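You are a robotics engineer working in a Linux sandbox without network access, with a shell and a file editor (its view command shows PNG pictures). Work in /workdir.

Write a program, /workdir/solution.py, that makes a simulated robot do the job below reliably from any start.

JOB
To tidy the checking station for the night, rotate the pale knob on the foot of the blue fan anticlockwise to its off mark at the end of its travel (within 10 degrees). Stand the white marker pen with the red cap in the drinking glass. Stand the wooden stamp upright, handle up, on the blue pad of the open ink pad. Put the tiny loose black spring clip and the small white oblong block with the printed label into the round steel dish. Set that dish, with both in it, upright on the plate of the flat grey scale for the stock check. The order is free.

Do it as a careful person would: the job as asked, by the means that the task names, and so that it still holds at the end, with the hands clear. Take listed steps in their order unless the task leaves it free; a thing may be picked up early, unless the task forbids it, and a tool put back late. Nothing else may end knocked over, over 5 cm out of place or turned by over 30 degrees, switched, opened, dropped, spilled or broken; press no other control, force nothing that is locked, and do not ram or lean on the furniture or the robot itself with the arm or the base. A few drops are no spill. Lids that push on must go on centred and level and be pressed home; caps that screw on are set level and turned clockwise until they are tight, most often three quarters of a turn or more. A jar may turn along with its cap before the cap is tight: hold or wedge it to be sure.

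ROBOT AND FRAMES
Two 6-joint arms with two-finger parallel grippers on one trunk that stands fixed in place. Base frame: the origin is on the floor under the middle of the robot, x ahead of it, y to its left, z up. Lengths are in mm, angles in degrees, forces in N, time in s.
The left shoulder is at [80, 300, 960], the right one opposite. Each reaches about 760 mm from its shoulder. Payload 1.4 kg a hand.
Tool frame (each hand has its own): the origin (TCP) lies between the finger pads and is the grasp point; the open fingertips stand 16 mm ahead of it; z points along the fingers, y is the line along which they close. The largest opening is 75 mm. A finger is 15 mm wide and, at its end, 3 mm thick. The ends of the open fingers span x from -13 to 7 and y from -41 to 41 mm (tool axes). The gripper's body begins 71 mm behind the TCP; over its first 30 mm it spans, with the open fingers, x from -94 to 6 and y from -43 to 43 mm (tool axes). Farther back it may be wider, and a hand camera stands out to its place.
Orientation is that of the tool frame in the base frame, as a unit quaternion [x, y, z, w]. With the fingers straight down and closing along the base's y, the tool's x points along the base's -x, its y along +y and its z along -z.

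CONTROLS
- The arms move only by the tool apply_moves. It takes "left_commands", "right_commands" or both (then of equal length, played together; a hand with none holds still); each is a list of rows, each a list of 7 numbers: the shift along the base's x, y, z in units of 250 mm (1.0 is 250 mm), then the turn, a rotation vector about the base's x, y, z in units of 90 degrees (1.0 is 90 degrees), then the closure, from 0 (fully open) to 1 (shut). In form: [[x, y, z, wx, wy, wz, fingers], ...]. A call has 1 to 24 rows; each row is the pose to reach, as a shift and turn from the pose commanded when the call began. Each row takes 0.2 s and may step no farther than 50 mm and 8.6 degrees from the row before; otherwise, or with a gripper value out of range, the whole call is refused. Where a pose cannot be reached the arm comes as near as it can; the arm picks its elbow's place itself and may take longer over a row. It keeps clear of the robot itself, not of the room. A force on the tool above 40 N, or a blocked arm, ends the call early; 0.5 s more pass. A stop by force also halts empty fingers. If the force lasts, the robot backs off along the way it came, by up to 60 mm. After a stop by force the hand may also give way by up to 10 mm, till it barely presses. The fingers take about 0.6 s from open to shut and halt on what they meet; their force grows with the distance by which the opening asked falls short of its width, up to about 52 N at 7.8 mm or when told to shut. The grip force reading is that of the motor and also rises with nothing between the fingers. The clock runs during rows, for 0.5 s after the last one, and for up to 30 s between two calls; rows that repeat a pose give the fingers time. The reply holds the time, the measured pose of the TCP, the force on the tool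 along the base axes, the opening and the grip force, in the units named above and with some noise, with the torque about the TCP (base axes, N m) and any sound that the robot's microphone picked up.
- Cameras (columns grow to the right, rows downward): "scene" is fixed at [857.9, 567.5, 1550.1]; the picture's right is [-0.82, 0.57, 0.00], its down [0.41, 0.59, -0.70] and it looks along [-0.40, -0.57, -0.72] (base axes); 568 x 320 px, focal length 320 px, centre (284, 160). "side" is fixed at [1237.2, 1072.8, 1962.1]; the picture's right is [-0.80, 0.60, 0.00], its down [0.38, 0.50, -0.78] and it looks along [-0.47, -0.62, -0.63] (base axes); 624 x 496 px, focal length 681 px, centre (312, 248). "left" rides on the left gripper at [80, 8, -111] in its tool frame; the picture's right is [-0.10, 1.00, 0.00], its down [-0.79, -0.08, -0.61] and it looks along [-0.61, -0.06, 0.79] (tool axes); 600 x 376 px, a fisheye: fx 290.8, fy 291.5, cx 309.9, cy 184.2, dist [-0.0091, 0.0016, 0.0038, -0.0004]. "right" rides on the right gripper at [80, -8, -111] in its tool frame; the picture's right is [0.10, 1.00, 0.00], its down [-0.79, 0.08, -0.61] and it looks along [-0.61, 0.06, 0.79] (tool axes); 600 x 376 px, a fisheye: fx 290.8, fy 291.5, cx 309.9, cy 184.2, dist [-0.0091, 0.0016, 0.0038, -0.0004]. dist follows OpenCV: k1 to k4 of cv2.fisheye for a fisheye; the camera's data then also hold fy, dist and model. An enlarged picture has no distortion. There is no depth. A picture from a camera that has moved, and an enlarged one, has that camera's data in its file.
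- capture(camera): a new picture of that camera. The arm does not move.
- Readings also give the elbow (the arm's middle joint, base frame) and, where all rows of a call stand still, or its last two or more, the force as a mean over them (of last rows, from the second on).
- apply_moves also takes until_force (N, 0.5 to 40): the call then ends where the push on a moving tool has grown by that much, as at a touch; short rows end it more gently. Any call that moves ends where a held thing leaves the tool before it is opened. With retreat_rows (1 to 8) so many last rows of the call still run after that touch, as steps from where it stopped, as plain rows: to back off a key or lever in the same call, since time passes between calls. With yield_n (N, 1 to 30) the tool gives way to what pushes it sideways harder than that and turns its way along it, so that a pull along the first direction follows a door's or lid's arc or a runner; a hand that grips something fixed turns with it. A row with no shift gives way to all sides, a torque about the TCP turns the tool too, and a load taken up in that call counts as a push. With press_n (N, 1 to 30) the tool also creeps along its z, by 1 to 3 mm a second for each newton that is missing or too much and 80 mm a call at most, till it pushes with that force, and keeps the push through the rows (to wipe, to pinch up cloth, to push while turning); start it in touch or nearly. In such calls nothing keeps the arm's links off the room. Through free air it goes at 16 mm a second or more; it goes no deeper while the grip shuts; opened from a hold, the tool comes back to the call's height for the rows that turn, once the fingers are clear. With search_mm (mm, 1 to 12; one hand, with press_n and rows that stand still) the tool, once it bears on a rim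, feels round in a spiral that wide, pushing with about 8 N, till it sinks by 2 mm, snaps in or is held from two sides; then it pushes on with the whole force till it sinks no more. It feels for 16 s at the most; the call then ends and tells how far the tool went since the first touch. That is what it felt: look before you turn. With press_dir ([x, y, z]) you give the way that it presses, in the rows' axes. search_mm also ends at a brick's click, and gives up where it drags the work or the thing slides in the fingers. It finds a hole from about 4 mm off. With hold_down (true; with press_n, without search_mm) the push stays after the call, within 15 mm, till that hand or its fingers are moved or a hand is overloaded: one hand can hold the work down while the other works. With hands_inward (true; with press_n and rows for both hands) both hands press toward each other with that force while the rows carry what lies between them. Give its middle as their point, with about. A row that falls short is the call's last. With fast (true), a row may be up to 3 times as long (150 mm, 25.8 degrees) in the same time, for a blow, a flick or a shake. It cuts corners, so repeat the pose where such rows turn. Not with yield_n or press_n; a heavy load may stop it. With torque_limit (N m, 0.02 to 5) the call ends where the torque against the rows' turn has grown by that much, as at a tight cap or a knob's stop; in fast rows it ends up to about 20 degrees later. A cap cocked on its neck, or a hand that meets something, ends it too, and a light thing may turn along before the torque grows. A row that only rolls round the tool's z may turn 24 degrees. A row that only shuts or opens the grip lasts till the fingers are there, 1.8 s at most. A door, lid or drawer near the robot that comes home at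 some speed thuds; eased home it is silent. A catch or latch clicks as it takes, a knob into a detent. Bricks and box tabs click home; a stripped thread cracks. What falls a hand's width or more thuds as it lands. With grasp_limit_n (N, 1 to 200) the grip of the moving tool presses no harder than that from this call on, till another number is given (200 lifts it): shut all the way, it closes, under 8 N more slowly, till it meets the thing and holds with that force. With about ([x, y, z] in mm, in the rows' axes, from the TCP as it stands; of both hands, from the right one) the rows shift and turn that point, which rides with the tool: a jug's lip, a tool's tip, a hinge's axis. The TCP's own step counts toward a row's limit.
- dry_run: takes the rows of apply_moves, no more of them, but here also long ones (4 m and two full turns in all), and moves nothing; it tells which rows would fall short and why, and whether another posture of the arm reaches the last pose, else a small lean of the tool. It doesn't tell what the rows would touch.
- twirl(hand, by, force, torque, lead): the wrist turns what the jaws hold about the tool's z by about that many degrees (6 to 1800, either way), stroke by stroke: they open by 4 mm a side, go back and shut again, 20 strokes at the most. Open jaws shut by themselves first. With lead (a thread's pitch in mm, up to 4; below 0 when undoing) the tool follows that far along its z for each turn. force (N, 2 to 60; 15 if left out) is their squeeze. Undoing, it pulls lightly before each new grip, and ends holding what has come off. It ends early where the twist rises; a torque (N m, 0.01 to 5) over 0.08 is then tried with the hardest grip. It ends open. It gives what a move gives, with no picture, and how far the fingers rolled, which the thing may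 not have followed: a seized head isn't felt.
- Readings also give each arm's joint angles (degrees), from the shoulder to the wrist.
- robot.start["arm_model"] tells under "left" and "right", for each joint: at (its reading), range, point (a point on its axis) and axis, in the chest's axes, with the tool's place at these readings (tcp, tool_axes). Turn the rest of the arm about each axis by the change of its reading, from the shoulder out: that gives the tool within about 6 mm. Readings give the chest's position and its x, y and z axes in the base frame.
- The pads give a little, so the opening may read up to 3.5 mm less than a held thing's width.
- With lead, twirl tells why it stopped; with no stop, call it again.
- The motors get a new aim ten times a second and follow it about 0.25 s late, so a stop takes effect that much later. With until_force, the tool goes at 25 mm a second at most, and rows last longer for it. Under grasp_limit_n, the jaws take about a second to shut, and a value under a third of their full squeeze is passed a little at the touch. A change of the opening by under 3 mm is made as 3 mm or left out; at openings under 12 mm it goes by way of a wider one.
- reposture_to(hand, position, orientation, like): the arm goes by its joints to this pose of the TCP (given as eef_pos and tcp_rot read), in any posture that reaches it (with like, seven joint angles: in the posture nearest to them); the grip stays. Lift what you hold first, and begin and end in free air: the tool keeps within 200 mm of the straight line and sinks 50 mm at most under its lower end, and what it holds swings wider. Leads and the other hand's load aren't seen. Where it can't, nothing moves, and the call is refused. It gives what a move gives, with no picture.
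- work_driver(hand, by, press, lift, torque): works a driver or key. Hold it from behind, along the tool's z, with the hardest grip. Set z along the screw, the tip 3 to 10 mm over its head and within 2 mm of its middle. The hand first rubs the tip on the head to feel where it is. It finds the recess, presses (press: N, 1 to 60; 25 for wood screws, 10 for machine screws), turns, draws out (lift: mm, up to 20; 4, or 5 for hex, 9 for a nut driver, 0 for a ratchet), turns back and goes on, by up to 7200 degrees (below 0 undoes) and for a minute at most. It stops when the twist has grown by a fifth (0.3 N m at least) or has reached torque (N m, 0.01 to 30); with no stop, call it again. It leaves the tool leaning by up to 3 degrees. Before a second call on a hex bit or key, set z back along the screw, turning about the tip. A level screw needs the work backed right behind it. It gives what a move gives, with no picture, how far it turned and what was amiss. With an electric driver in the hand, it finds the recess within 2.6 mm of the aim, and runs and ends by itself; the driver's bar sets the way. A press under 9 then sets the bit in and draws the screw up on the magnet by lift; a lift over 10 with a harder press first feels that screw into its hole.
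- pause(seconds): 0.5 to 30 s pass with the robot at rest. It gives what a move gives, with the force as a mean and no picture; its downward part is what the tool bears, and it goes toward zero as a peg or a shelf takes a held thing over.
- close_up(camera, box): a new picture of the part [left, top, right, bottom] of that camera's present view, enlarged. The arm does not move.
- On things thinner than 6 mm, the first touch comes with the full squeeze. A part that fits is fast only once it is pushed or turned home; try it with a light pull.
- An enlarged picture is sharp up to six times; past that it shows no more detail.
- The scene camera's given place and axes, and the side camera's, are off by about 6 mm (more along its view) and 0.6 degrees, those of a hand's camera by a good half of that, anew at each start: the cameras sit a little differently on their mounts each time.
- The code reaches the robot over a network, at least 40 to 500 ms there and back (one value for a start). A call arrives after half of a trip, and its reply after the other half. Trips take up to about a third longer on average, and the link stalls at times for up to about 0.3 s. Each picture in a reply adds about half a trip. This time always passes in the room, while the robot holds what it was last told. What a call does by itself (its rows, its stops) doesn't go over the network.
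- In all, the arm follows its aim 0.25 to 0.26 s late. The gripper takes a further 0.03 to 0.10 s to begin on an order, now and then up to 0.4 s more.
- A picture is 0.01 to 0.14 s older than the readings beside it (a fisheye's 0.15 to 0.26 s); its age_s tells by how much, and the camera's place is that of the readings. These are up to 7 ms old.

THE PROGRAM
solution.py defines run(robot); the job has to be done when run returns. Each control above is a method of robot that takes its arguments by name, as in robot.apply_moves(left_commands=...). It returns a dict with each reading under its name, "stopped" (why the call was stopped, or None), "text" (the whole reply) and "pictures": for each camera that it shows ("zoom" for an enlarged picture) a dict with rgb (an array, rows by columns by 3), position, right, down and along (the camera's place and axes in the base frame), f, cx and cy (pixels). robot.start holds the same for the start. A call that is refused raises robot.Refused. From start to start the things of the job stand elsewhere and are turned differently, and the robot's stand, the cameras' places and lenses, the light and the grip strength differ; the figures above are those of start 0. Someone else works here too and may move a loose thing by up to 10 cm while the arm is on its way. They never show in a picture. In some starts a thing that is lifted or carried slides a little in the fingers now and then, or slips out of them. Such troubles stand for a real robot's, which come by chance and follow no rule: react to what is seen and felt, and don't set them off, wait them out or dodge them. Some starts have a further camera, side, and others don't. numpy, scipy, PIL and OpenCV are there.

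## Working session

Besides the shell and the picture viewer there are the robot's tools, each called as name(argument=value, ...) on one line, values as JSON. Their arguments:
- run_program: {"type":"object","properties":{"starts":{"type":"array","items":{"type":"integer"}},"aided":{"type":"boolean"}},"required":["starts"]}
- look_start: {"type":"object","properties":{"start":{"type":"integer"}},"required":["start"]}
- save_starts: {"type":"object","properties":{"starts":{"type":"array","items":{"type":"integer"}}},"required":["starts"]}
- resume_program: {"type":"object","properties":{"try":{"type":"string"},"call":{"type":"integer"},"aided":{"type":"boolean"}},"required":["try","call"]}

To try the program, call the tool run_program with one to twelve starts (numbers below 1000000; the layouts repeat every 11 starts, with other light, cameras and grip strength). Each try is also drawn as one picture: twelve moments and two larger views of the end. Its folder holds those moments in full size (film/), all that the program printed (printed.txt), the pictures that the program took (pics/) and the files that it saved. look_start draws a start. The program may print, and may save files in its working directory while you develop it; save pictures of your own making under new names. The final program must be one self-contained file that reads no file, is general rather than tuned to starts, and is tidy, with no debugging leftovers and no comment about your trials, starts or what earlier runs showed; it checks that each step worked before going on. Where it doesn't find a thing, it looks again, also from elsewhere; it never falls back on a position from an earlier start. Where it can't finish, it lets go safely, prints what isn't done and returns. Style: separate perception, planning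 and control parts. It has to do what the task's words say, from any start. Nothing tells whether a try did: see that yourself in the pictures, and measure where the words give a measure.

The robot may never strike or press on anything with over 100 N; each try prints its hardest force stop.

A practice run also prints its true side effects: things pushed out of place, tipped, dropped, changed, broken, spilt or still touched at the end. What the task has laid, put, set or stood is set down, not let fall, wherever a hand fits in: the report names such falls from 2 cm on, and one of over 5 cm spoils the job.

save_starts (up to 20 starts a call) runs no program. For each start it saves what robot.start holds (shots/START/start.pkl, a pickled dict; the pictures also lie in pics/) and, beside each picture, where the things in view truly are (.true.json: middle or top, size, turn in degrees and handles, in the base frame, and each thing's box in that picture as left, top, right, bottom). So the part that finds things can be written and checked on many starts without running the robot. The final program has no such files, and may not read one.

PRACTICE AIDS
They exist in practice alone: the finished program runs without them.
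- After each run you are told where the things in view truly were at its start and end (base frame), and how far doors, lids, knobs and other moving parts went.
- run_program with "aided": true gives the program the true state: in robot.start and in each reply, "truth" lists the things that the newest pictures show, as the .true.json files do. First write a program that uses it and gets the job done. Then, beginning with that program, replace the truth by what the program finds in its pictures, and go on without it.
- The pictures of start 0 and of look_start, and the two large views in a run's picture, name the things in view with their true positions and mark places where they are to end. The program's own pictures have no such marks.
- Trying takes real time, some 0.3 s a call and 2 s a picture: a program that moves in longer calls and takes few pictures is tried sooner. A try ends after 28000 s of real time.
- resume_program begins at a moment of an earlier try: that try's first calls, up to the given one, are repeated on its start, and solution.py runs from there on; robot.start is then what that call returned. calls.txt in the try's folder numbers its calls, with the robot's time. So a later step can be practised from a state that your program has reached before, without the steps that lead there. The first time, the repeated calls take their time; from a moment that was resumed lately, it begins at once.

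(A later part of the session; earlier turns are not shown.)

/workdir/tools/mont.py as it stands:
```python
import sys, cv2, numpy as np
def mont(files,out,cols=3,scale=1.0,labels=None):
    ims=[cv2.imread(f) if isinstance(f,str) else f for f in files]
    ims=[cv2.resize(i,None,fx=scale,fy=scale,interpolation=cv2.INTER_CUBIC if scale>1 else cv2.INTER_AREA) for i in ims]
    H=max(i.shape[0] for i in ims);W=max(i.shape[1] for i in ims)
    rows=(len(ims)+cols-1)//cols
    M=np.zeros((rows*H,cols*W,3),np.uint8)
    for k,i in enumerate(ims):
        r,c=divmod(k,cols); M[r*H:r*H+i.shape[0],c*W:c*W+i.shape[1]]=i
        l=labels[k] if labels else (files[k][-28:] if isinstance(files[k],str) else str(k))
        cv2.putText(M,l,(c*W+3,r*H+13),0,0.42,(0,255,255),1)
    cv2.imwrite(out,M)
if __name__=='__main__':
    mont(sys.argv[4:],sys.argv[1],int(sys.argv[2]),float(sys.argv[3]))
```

View /workdir/v/a.png

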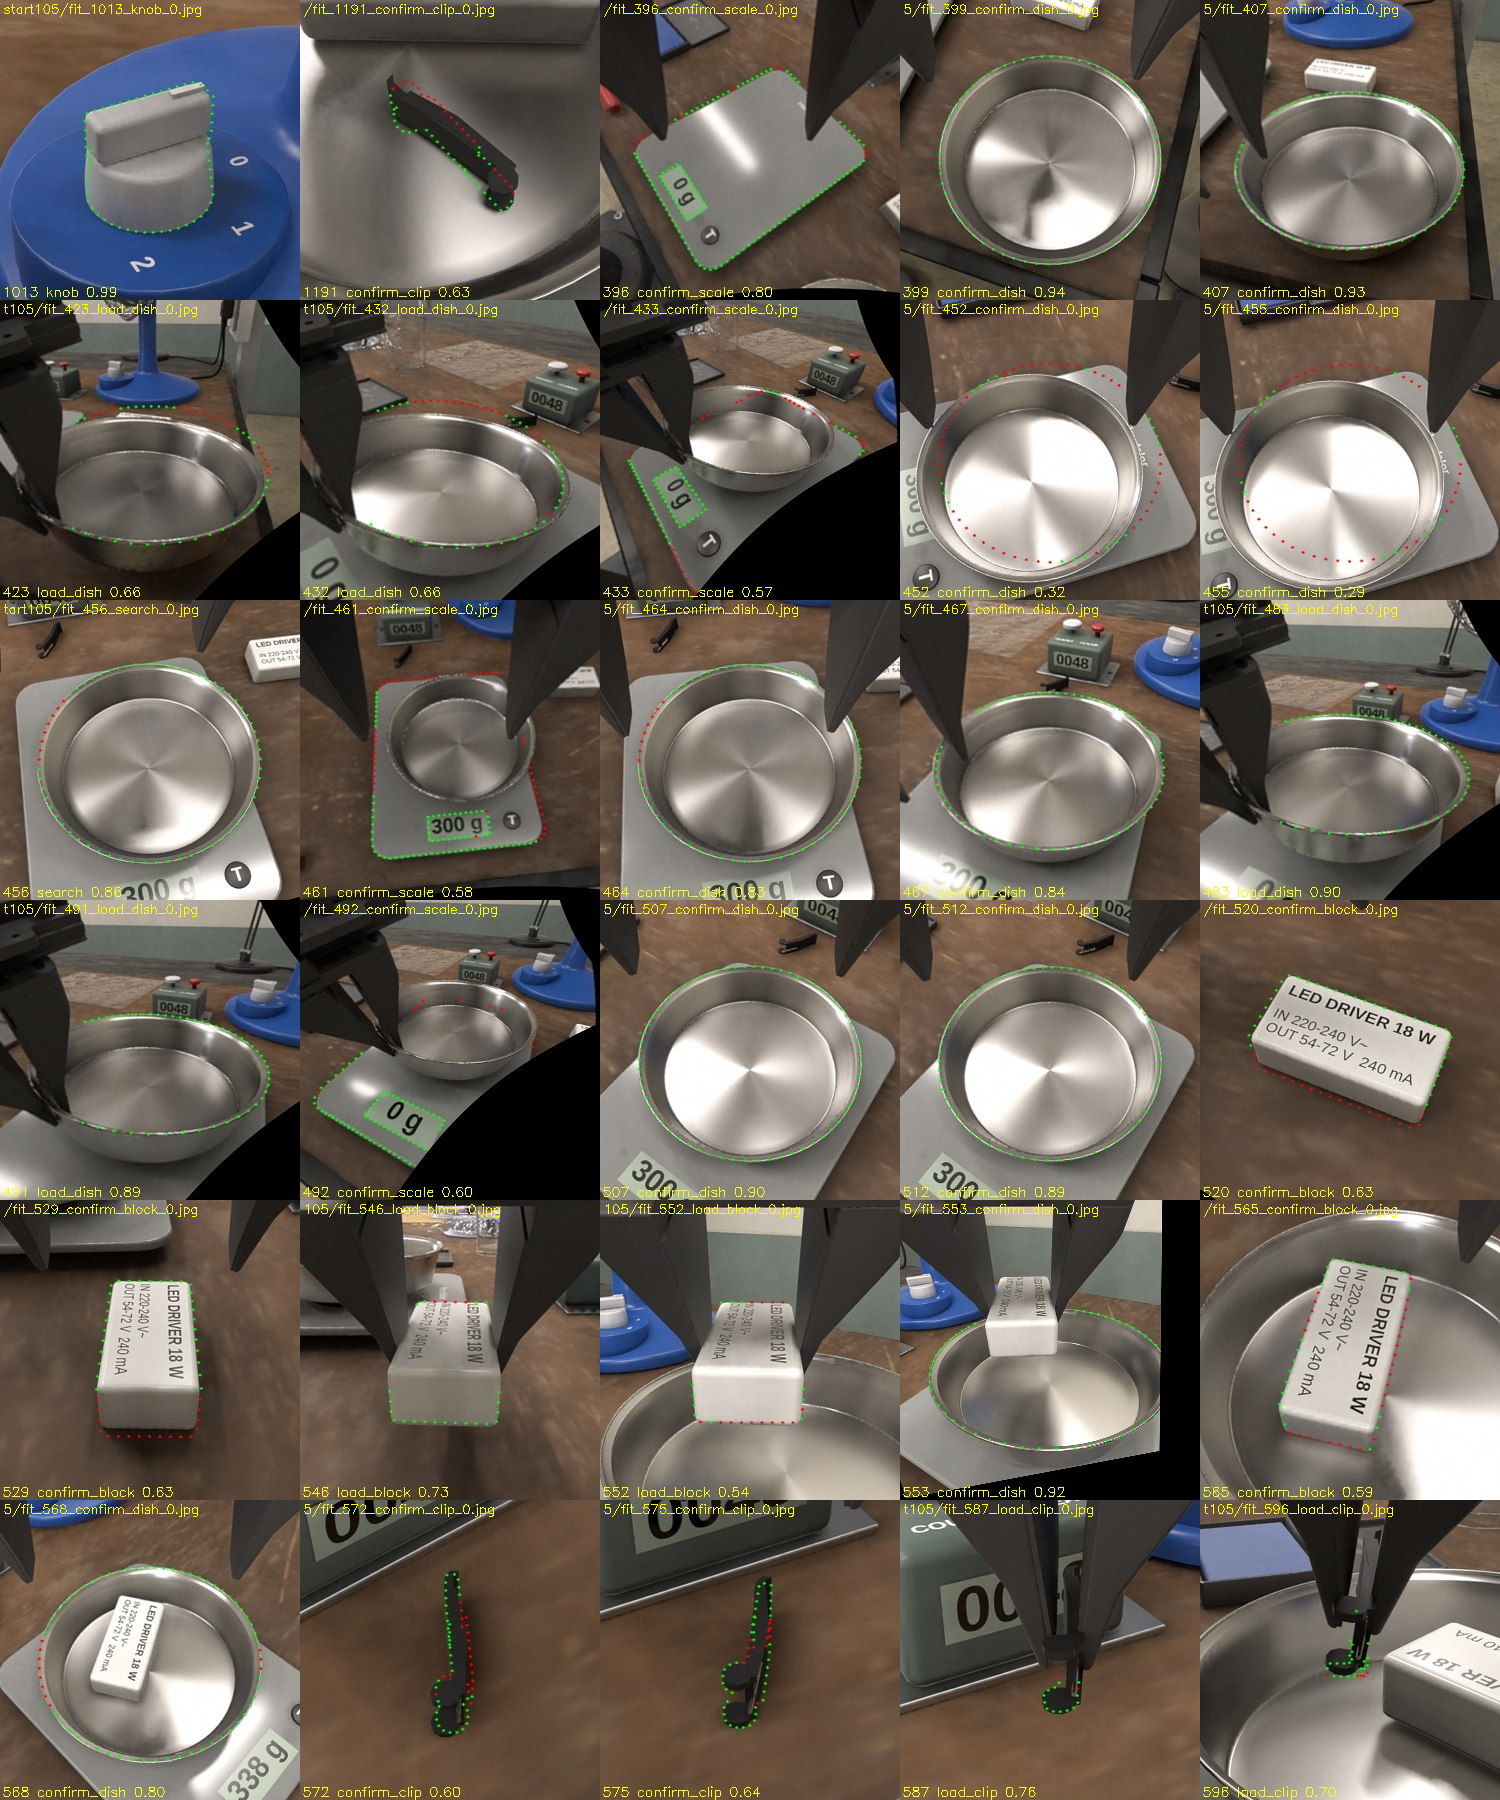

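```bash
cd /workdir && python tools/mont.py v/a.png 6 0.85 $(ls runs/009_start105/fit_*_0.jpg | awk -F_ '$3>=603 && $3<820' | head -30); for s in 104; do cut -c1-170 runs/009_start$s/log.txt | grep -v -e 'angle left' -e '] line' -e calib -e plan_route -e knob -e plan_stroke -e settle| head -120; done
```

```text
[46 64s] survey fan [ 786. -155.] 0.74; scale [488. -36.] 0.89; dish [ 480. -268.] 0.85; ink pad [440. 128.] 0.79; counter [723.  14.] 0.72; glass [669. 148.] 0.60; block
[66 130s]   REPLY apply_moves None ['heard: click']
[320 542s] plan_transfer dish 0.5+0.0 l [ 499.  -199.9  791.3] p50 j5 19 j6 33 r11 -> l [504.1  35.3 809.3] p51 j5 14 j6 31 r44 
[320 542s] plan_transfer dish 0.0+0.0 r [ 410.1 -283.8  794. ] p20 j5 -17 j6 -98 r22 -> r [451.5 -81.7 812. ] p20 j5 -17 j6 -99 r21 cpu 3.8
[323 550s] confirm True scale [487.8 -33.4 760. ] yaw 2 tilt 0 q0.84 moved [-0.   2.8  0. ] 0.2d views 1 
[326 554s] confirm True dish [ 480.8 -267.3  760. ] yaw -0 tilt 0 q0.97 moved [1.2 0.3 0. ] 0.0d views 1 
[326 554s] plan_transfer dish 0.0+0.0 r [ 411.4 -283.5  794. ] p20 j5 -17 j6 -98 r22 -> r [451.3 -78.8 812. ] p20 j5 -17 j6 -99 r21 cpu 3.7
[329 563s] confirm True dish [ 480.8 -267.9  760. ] yaw -0 tilt 0 q0.92 moved [-0.1 -0.6  0. ] 0.0d views 1 
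[336 575s] fingers asked 0 got 2.6 force 57.3 
[345 583s] fit_load dish [ 489.4 -262.1  777.4] yaw -1 tilt 9 q0.60 moved [  9.3   7.9 -10.1] 9.8d views 1 in tool [-3.1 -7.8 13.4] [ 6.8 -7.1 -0.1] 
[354 594s] fit_load dish [491.2 -44.6 785.5] yaw 27 tilt 7 q0.67 moved [-2.4 -3.1 -1.4] 5.2d views 1 in tool [1.1 3.9 0.9] [-4.5  2.6  0.2] 
[355 594s] confirm False scale [486.5 -35.4 760. ] yaw 2 tilt 0 q0.47 moved [-1.2 -2.   0. ] 0.0d views 2 
[364 609s] fingers asked 19 got 19.1 force 0.1 
[373 618s] confirm False dish [507.6 -31.6 778. ] yaw 27 tilt 0 q0.40 moved [1.8 1.1 0. ] 0.0d views 1 
[376 624s] confirm False dish [505.1 -32.9 778. ] yaw 27 tilt 0 q0.35 moved [-0.6 -0.2  0. ] 0.0d views 2 
[377 624s] search_near True dish [496.1 -53.2 778. ] yaw 0 tilt 0 q0.90 
[379 630s] plan_transfer dish 0.0+0.0 l [504.6  17.7 812. ] p20 j5 -9 j6 22 r18 -> l [511.6  38.4 812. ] p20 j5 -9 j6 21 r19 cpu 3.0
[379 630s] plan_transfer dish 0.0+0.0 r [ 444. -102.  812.] p20 j5 -18 j6 -105 r15 -> r [455.5 -83.4 812. ] p20 j5 -18 j6 -105 r15 cpu 3.5
[382 638s] confirm True scale [488.6 -35.3 760. ] yaw 2 tilt 0 q0.66 moved [ 0.9 -1.9  0. ] 0.0d views 1 
[385 642s] confirm True dish [495.6 -53.8 778. ] yaw 0 tilt 0 q0.90 moved [-0.5 -0.6  0. ] 0.0d views 1 
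[385 642s] plan_transfer dish 0.0+0.0 r [ 443.5 -102.6  812. ] p20 j5 -18 j6 -105 r15 -> r [456.4 -85.3 812. ] p20 j5 -18 j6 -106 r14 cpu 3.7
[388 652s] confirm True dish [496.7 -53.4 778. ] yaw 0 tilt 0 q0.89 moved [1.1 0.4 0. ] 0.0d views 1 
[393 662s] fingers asked 0 got 2.6 force 56.8 
[403 670s] fit_load dish [487.  -68.3 807.4] yaw -1 tilt 6 q0.93 moved [-7.4 -4.2 -2.2] 5.8d views 1 in tool [-1.4  8.7  0.5] [-5.6  0.7  1.3] 
[411 678s] fit_load dish [495.3 -43.5 785.9] yaw 2 tilt 5 q0.93 moved [-1.4 -2.6  1. ] 2.2d views 1 in tool [ 0.5  2.3 -2. ] [-2.1  0.1  0.6] 
[412 678s] confirm True scale [488.6 -34.9 760. ] yaw 2 tilt 0 q0.54 moved [0.  0.3 0. ] 0.0d views 2 
[424 697s] fingers asked 19 got 19.5 force 0.2 
[428 702s] confirm True dish [513.3 -23.3 778. ] yaw 2 tilt 0 q0.93 moved [ 6.7 10.9  0. ] 0.0d views 1 
[428 702s] plan_transfer block left none 
[428 702s] plan_transfer block 1.9+0.4 r [ 607.5 -209.5  782.7] p13 j5 -10 j6 92 r8 -> r [515.  -44.8 808.7] p10 j5 10 j6 -103 r14 
[436 710s] confirm True dish [513.2 -23.2 778. ] yaw 2 tilt 0 q0.94 moved [-0.1  0.2  0. ] 0.0d views 1 
[439 715s] confirm True block [ 608.4 -211.9  760. ] yaw 92 tilt 0 q0.71 moved [ 0.3 -0.1  0. ] 0.1d views 1 
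[439 715s] plan_transfer block 2.0+0.4 r [ 607.7 -209.6  782.7] p13 j5 -10 j6 92 r8 -> r [514.9 -44.7 808.7] p10 j5 10 j6 -103 r14 
[450 733s] confirm True block [ 612.5 -210.6  760. ] yaw 92 tilt 0 q1.00 moved [4.1 1.3 0. ] 0.6d views 1 
[459 748s] fingers asked 0 got 36.3 force 30.5 
[467 755s] fit_load block [ 609.2 -215.1  788.3] yaw 91 tilt 4 q0.99 moved [ 0.2  0.4 -2.5] 3.9d views 1 in tool [-0.  -0.1  2.5] [3.6 1.  1.1] 
[477 770s] fit_load block [511.4 -23.4 838.9] yaw 99 tilt 2 q0.69 moved [-0.8 -0.2  1.4] 1.9d views 1 in tool [ 0.2 -0.7 -1.4] [ 0.9 -1.1  1.3] 
[478 770s] confirm True dish [515.  -21.8 778. ] yaw 2 tilt 0 q0.86 moved [1.9 1.4 0. ] 0.0d views 2 
[485 784s] fingers asked 52 got 52.1 force 0.1 
[494 794s] confirm False block [504.6  -5.3 786. ] yaw 101 tilt 0 q0.35 moved [3.7 2.4 0. ] 0.9d views 1 
[497 801s] confirm False block [503.6  -1.7 786. ] yaw 102 tilt 0 q0.30 moved [2.7 5.9 0. ] 2.0d views 2 
[498 801s] search_near False block [500.9  -7.6 786. ] yaw 100 tilt 0 q1.00 cpu 3.7
[539 858s] survey fan [ 786. -155.] 0.74; scale [489. -35.] 0.54; dish [515. -22.] 0.86; ink pad [440. 128.] 0.79; counter [723.  14.] 0.72; glass [669. 148.] 0.60; pen [
[541 880s] plan_transfer clip 6.6+0.0 l [648.8  20.6 777.8] p45 j5 -15 j6 -10 r10 -> l [532.5 -45.3 803.8] p45 j5 28 j6 33 r23 
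[541 880s] plan_transfer clip right none 
[549 889s] confirm True dish [517.6 -25.7 778. ] yaw 2 tilt 0 q0.74 moved [ 2.5 -4.   0. ] 0.0d views 1 
[557 899s] confirm True clip [655.7  21.8 774. ] yaw 137 tilt 180 q0.65 moved [3.4 2.9 0. ] 5.8d views 1 
[557 899s] plan_transfer clip 5.4+0.0 l [652.1  23.7 777.1] p45 j5 -15 j6 -14 r9 -> l [534.4 -47.9 803.1] p45 j5 13 j6 14 r27 
[565 910s] confirm False clip [666.2  14.2 774. ] yaw 141 tilt 180 q0.09 moved [10.4 -7.5  0. ] 4.3d views 1 
[567 915s] plan_transfer clip 5.4+0.0 l [652.1  23.7 777.1] p45 j5 -15 j6 -14 r9 -> l [493.4 -43.6 803.1] p45 j5 -32 j6 -38 r28 
[567 915s] plan_transfer clip right none 
[576 924s] confirm True dish [517.8 -26.3 778. ] yaw 2 tilt 0 q0.73 moved [ 0.3 -0.6  0. ] 0.0d views 1 
[582 935s] confirm False clip [668.1  23.6 774. ] yaw 154 tilt 180 q0.05 moved [12.  2.  0.] 17.2d views 1 
[593 954s] confirm False clip [663.5  20.4 774. ] yaw 145 tilt 180 q0.01 moved [ 7.6 -1.3  0. ] 8.2d views 2 
[594 954s] search_near False clip [655.7  21.8 774. ] yaw 137 tilt 180 q0.65 cpu 9.7
[596 968s] plan_transfer stamp 0.0+0.0 l [423.1 376.2 825. ] p0 j5 -0 j6 -21 r34 -> l [436.8 129.7 839. ] p0 j5 -1 j6 1 r24 cpu 4.8
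[596 968s] plan_transfer stamp right none 
[604 980s] confirm True ink pad [442.1 129.7 760. ] yaw 16 tilt 0 q0.78 moved [2.8 0.8 0. ] 0.7d views 1 
[612 990s] confirm True stamp [429.  377.4 760. ] yaw 117 tilt 0 q0.93 moved [ 2.9  1.9 -0. ] 0.9d views 1 
[612 990s] plan_transfer stamp 0.0+0.0 l [426.1 378.1 825. ] p0 j5 -0 j6 -22 r33 -> l [439.4 130.9 839. ] p0 j5 -1 j6 -0 r24 cpu 5.1
[620 1004s] confirm True stamp [428.6 377.6 760. ] yaw 121 tilt 0 q0.84 moved [-0.4  0.2  0. ] 3.7d views 1 
[628 1019s] fingers asked 0 got 30.4 force 33.9 
[631 1021s] fit_load stamp [437.1 379.  764.7] yaw 119 tilt 10 q0.73 moved [ 14.2  -0.1 -24.1] 9.4d views 1 in tool [-14.2   2.1  24. ] [-1.3  9.2  1.6] 
[640 1033s] fit_load stamp [442.1 127.8 792.4] yaw 106 tilt 2 q0.73 moved [ 3.  -1.6 -3.6] 1.9d views 1 in tool [-2.8 -0.2  4.1] [ 0.6  1.8 -0.2] 
[641 1033s] confirm True ink pad [441.1 129.1 760. ] yaw 17 tilt 0 q0.77 moved [-1.2 -0.1  0. ] 0.8d views 2 
[645 1044s] fingers asked 47 got 47.5 force 0.1 
[651 1050s] confirm False stamp [440.2 117.8 774. ] yaw 108 tilt 0 q0.04 moved [ -0.9 -11.3   0. ] 0.9d views 1 
[659 1061s] confirm False stamp [446.5 128.4 774. ] yaw 102 tilt 0 q0.12 moved [ 5.5 -0.7  0. ] 4.8d views 2 
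[660 1061s] search_near False stamp [441.1 129.1 774. ] yaw 107 tilt 0 q1.00 cpu 5.7
[704 1124s] survey fan [ 786. -155.] 0.74; scale [489. -35.] 0.54; dish [518. -26.] 0.73; ink pad [441. 129.] 0.77; counter [723.  14.] 0.72; glass [669. 148.] 0.60; pen 
[706 1159s] plan_transfer pen 0.1+0.3 l [446.6 298.3 778.6] p15 j5 -8 j6 32 r24 -> l [659.5 145.4 877.6] p75 j5 36 j6 12 r34 
[706 1159s] plan_transfer pen right none 
[714 1169s] confirm True glass [671.1 149.4 760. ] yaw -0 tilt 0 q0.88 moved [2.4 1.5 0. ] 0.0d views 1 
[722 1179s] confirm True pen [421.2 275.2 760. ] yaw -141 tilt 0 q0.92 moved [4.1 1.1 0. ] 0.1d views 1 
[722 1179s] plan_transfer pen 0.1+0.3 l [450.7 299.4 778.6] p15 j5 -8 j6 32 r23 -> l [666.4 157.7 877.6] p75 j5 -56 j6 -22 r26 
[725 1186s] confirm True pen [420.4 275.  760. ] yaw -141 tilt 0 q0.88 moved [-0.8 -0.2  0. ] 0.0d views 1 
[728 1195s] fingers asked 0 got 15.8 force 33.6 
[731 1197s] fit_load pen [425.5 276.3 789.3] yaw -141 tilt 6 q0.84 moved [1.7 0.5 0.5] 5.5d views 1 in tool [-1.5 -0.7 -0.9] [-2.7  4.8 -0.6] 
[741 1213s] fit_load pen [677.1 141.8 941.1] yaw 100 tilt 89 q0.79 moved [ 1.2 -0.8  0.2] 0.8d views 1 in tool [-0.4  0.7  1.2] [0.5 0.7 0.1] 
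[742 1213s] confirm True glass [672.2 147.7 760. ] yaw -0 tilt 0 q0.72 moved [ 1.1 -1.7  0. ] 0.0d views 2 
[748 1227s] fingers asked 34 got 34.0 force 0.0 
[759 1242s] confirm_pen_in_glass True pen [668.3 155.1 841.7] yaw -64 tilt 125 q0.58 
[1088 1824s] survey fan [ 786. -155.] 0.74; scale [489. -35.] 0.54; dish [518. -26.] 0.73; ink pad [441. 129.] 0.77; counter [723.  14.] 0.72; glass [672. 148.] 0.72; pen
[1126 1901s] survey fan [ 786. -155.] 0.74; scale [489. -35.] 0.54; dish [518. -26.] 0.73; ink pad [441. 129.] 0.77; counter [723.  14.] 0.72; glass [672. 148.] 0.72; pen
[1171 1984s] survey fan [ 786. -155.] 0.74; scale [489. -35.] 0.54; dish [518. -26.] 0.73; ink pad [441. 129.] 0.77; counter [723.  14.] 0.72; glass [672. 148.] 0.72; pen
[1211 2063s] survey fan [ 786. -155.] 0.74; scale [489. -35.] 0.54; dish [518. -26.] 0.73; ink pad [441. 129.] 0.77; counter [723.  14.] 0.72; glass [672. 148.] 0.72; pen
[1244 2136s] survey fan [ 786. -155.] 0.74; scale [489. -35.] 0.54; dish [518. -26.] 0.73; ink pad [441. 129.] 0.77; counter [723.  14.] 0.72; glass [672. 148.] 0.72; pen
[1277 2209s] survey fan [ 786. -155.] 0.74; scale [489. -35.] 0.54; dish [518. -26.] 0.73; ink pad [441. 129.] 0.77; counter [723.  14.] 0.72; glass [672. 148.] 0.72; pen
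[1532 2753s]   REPLY apply_moves None ['heard: click']
[1587 2827s] survey fan [ 786. -155.] 0.74; scale [489. -35.] 0.54; dish [518. -26.] 0.73; ink pad [441. 129.] 0.77; counter [723.  14.] 0.72; glass [672. 148.] 0.72; pen
[1625 2904s] survey fan [ 786. -155.] 0.74; scale [489. -35.] 0.54; dish [518. -26.] 0.73; ink pad [441. 129.] 0.77; counter [723.  14.] 0.72; glass [672. 148.] 0.72; pen
[1673 2990s] survey fan [ 786. -155.] 0.74; scale [489. -35.] 0.54; dish [518. -26.] 0.73; ink pad [441. 129.] 0.77; counter [723.  14.] 0.72; glass [672. 148.] 0.72; pen
[1713 3069s] survey fan [ 786. -155.] 0.74; scale [489. -35.] 0.54; dish [518. -26.] 0.73; ink pad [441. 129.] 0.77; counter [723.  14.] 0.72; glass [672. 148.] 0.72; pen
[1748 3144s] survey fan [ 786. -155.] 0.74; scale [489. -35.] 0.54; dish [518. -26.] 0.73; ink pad [441. 129.] 0.77; counter [723.  14.] 0.72; glass [672. 148.] 0.72; pen
[1791 3226s] survey fan [ 786. -155.] 0.74; scale [489. -35.] 0.54; dish [518. -26.] 0.73; ink pad [441. 129.] 0.77; counter [723.  14.] 0.72; glass [672. 148.] 0.72; pen
[1829 3303s] survey fan [ 786. -155.] 0.74; scale [489. -35.] 0.54; dish [518. -26.] 0.73; ink pad [441. 129.] 0.77; counter [723.  14.] 0.72; glass [672. 148.] 0.72; pen
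[1867 3380s] survey fan [ 786. -155.] 0.74; scale [489. -35.] 0.54; dish [518. -26.] 0.73; ink pad [441. 129.] 0.77; counter [723.  14.] 0.72; glass [672. 148.] 0.72; pen
[1905 3457s] survey fan [ 786. -155.] 0.74; scale [489. -35.] 0.54; dish [518. -26.] 0.73; ink pad [441. 129.] 0.77; counter [723.  14.] 0.72; glass [672. 148.] 0.72; pen
[1947 3537s] survey fan [ 786. -155.] 0.74; scale [489. -35.] 0.54; dish [518. -26.] 0.73; ink pad [441. 129.] 0.77; counter [723.  14.] 0.72; glass [672. 148.] 0.72; pen
[1985 3615s] survey fan [ 786. -155.] 0.74; scale [489. -35.] 0.54; dish [518. -26.] 0.73; ink pad [441. 129.] 0.77; counter [723.  14.] 0.72; glass [672. 148.] 0.72; pen
[2027 3695s] survey fan [ 786. -155.] 0.74; scale [489. -35.] 0.54; dish [518. -26.] 0.73; ink pad [441. 129.] 0.77; counter [723.  14.] 0.72; glass [672. 148.] 0.72; pen
```

View /workdir/v/a.png

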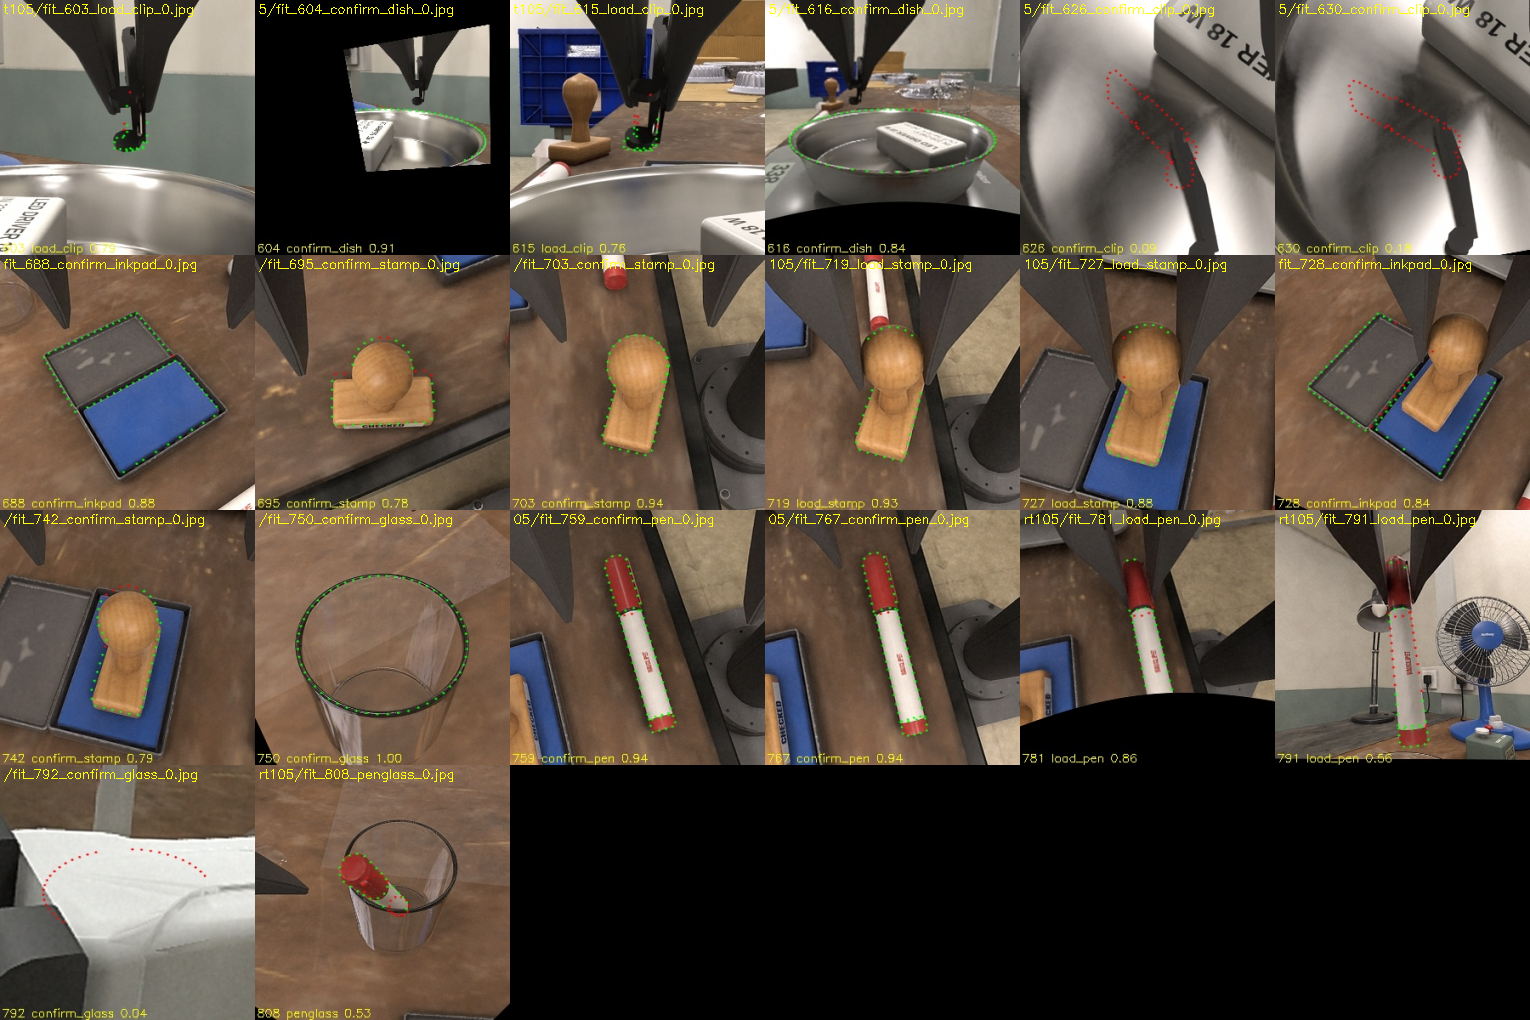

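```bash
cd /workdir && python tools/mont.py v/a.png 6 0.85 $(ls runs/009_start104/fit_*_0.jpg | awk -F_ '$3>=329 && $3<760' | grep -v -e knob -e scale | head -36); cut -c1-170 runs/009_start104/log.txt | awk -F'[][ ]' '$2>=612 && $2<652'
```

```text
[612 990s] confirm True stamp [429.  377.4 760. ] yaw 117 tilt 0 q0.93 moved [ 2.9  1.9 -0. ] 0.9d views 1 
[612 990s] plan_transfer stamp 0.0+0.0 l [426.1 378.1 825. ] p0 j5 -0 j6 -22 r33 -> l [439.4 130.9 839. ] p0 j5 -1 j6 -0 r24 cpu 5.1
[612 990s] plan_route 1 legs to l [426.1 378.1 885. ] p0 j5 -0 j6 -22 r26 
[619 1004s] calib [-0.4 -0.   0.3] support 749 model [ 0.   0.1 -0.1]
[620 1004s] confirm True stamp [428.6 377.6 760. ] yaw 121 tilt 0 q0.84 moved [-0.4  0.2  0. ] 3.7d views 1 
[621 1009s] line [425.6 378.1 846. ] miss [-0.8 -1.6  0. ] 
[625 1013s] settle [-0.2 -0.1  1.6] 
[626 1016s] line [425.6 378.1 825. ] miss [-1.7  0.  -1. ] 
[627 1017s] settle [-0.6  0.2 -0.1] 
[628 1019s] fingers asked 0 got 30.4 force 33.9 
[629 1021s] line [425.6 378.1 855. ] miss [-0.3 -0.5 -1.1] 
[629 1021s] settle [-0.3 -0.5 -1.1] 
[630 1021s] calib [ 0.8 -0.1 -0.7] support 712 model [-0.  -0.   0.2]
[631 1021s] fit_load stamp [437.1 379.  764.7] yaw 119 tilt 10 q0.73 moved [ 14.2  -0.1 -24.1] 9.4d views 1 in tool [-14.2   2.1  24. ] [-1.3  9.2  1.6] 
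[631 1021s] plan_route 2 legs to l [418.6 138.5 884.5] p9 j5 -2 j6 1 r32 
[639 1033s] calib [-0.9  0.  -0.4] support 819 model [0.2 0.  0.2]
[640 1033s] fit_load stamp [442.1 127.8 792.4] yaw 106 tilt 2 q0.73 moved [ 3.  -1.6 -3.6] 1.9d views 1 in tool [-2.8 -0.2  4.1] [ 0.6  1.8 -0.2] 
[641 1033s] confirm True ink pad [441.1 129.1 760. ] yaw 17 tilt 0 q0.77 moved [-1.2 -0.1  0. ] 0.8d views 2 
[642 1038s] line [412.8 139.1 887.2] miss [-0.1 -0.  -1.8] 
[642 1038s] settle [-0.1 -0.  -1.8] 
[643 1040s] line [412.8 139.1 868.2] miss [-0.6  0.  -0.3] 
[643 1040s] settle [-0.6  0.  -0.3] 
[644 1042s] line [412.8 139.1 859.7] miss [-2.5  0.3 -2.4] 
[645 1044s] fingers asked 47 got 47.5 force 0.1 
[646 1046s] line [410.2 140.4 907.1] miss [-0.8 -0.1 -1.5] 
[646 1046s] plan_route 1 legs to l [425.2 128.4 914.6] p10 j5 -1 j6 1 r28 
[650 1050s] calib [-0.1  0.3  0.3] support 1019 model [ 0.  -0.1 -0. ]
[651 1050s] confirm False stamp [440.2 117.8 774. ] yaw 108 tilt 0 q0.04 moved [ -0.9 -11.3   0. ] 0.9d views 1 
[651 1050s] plan_route 1 legs to l [433.2 129.  915.5] p0 j5 -1 j6 -83 r20 
```

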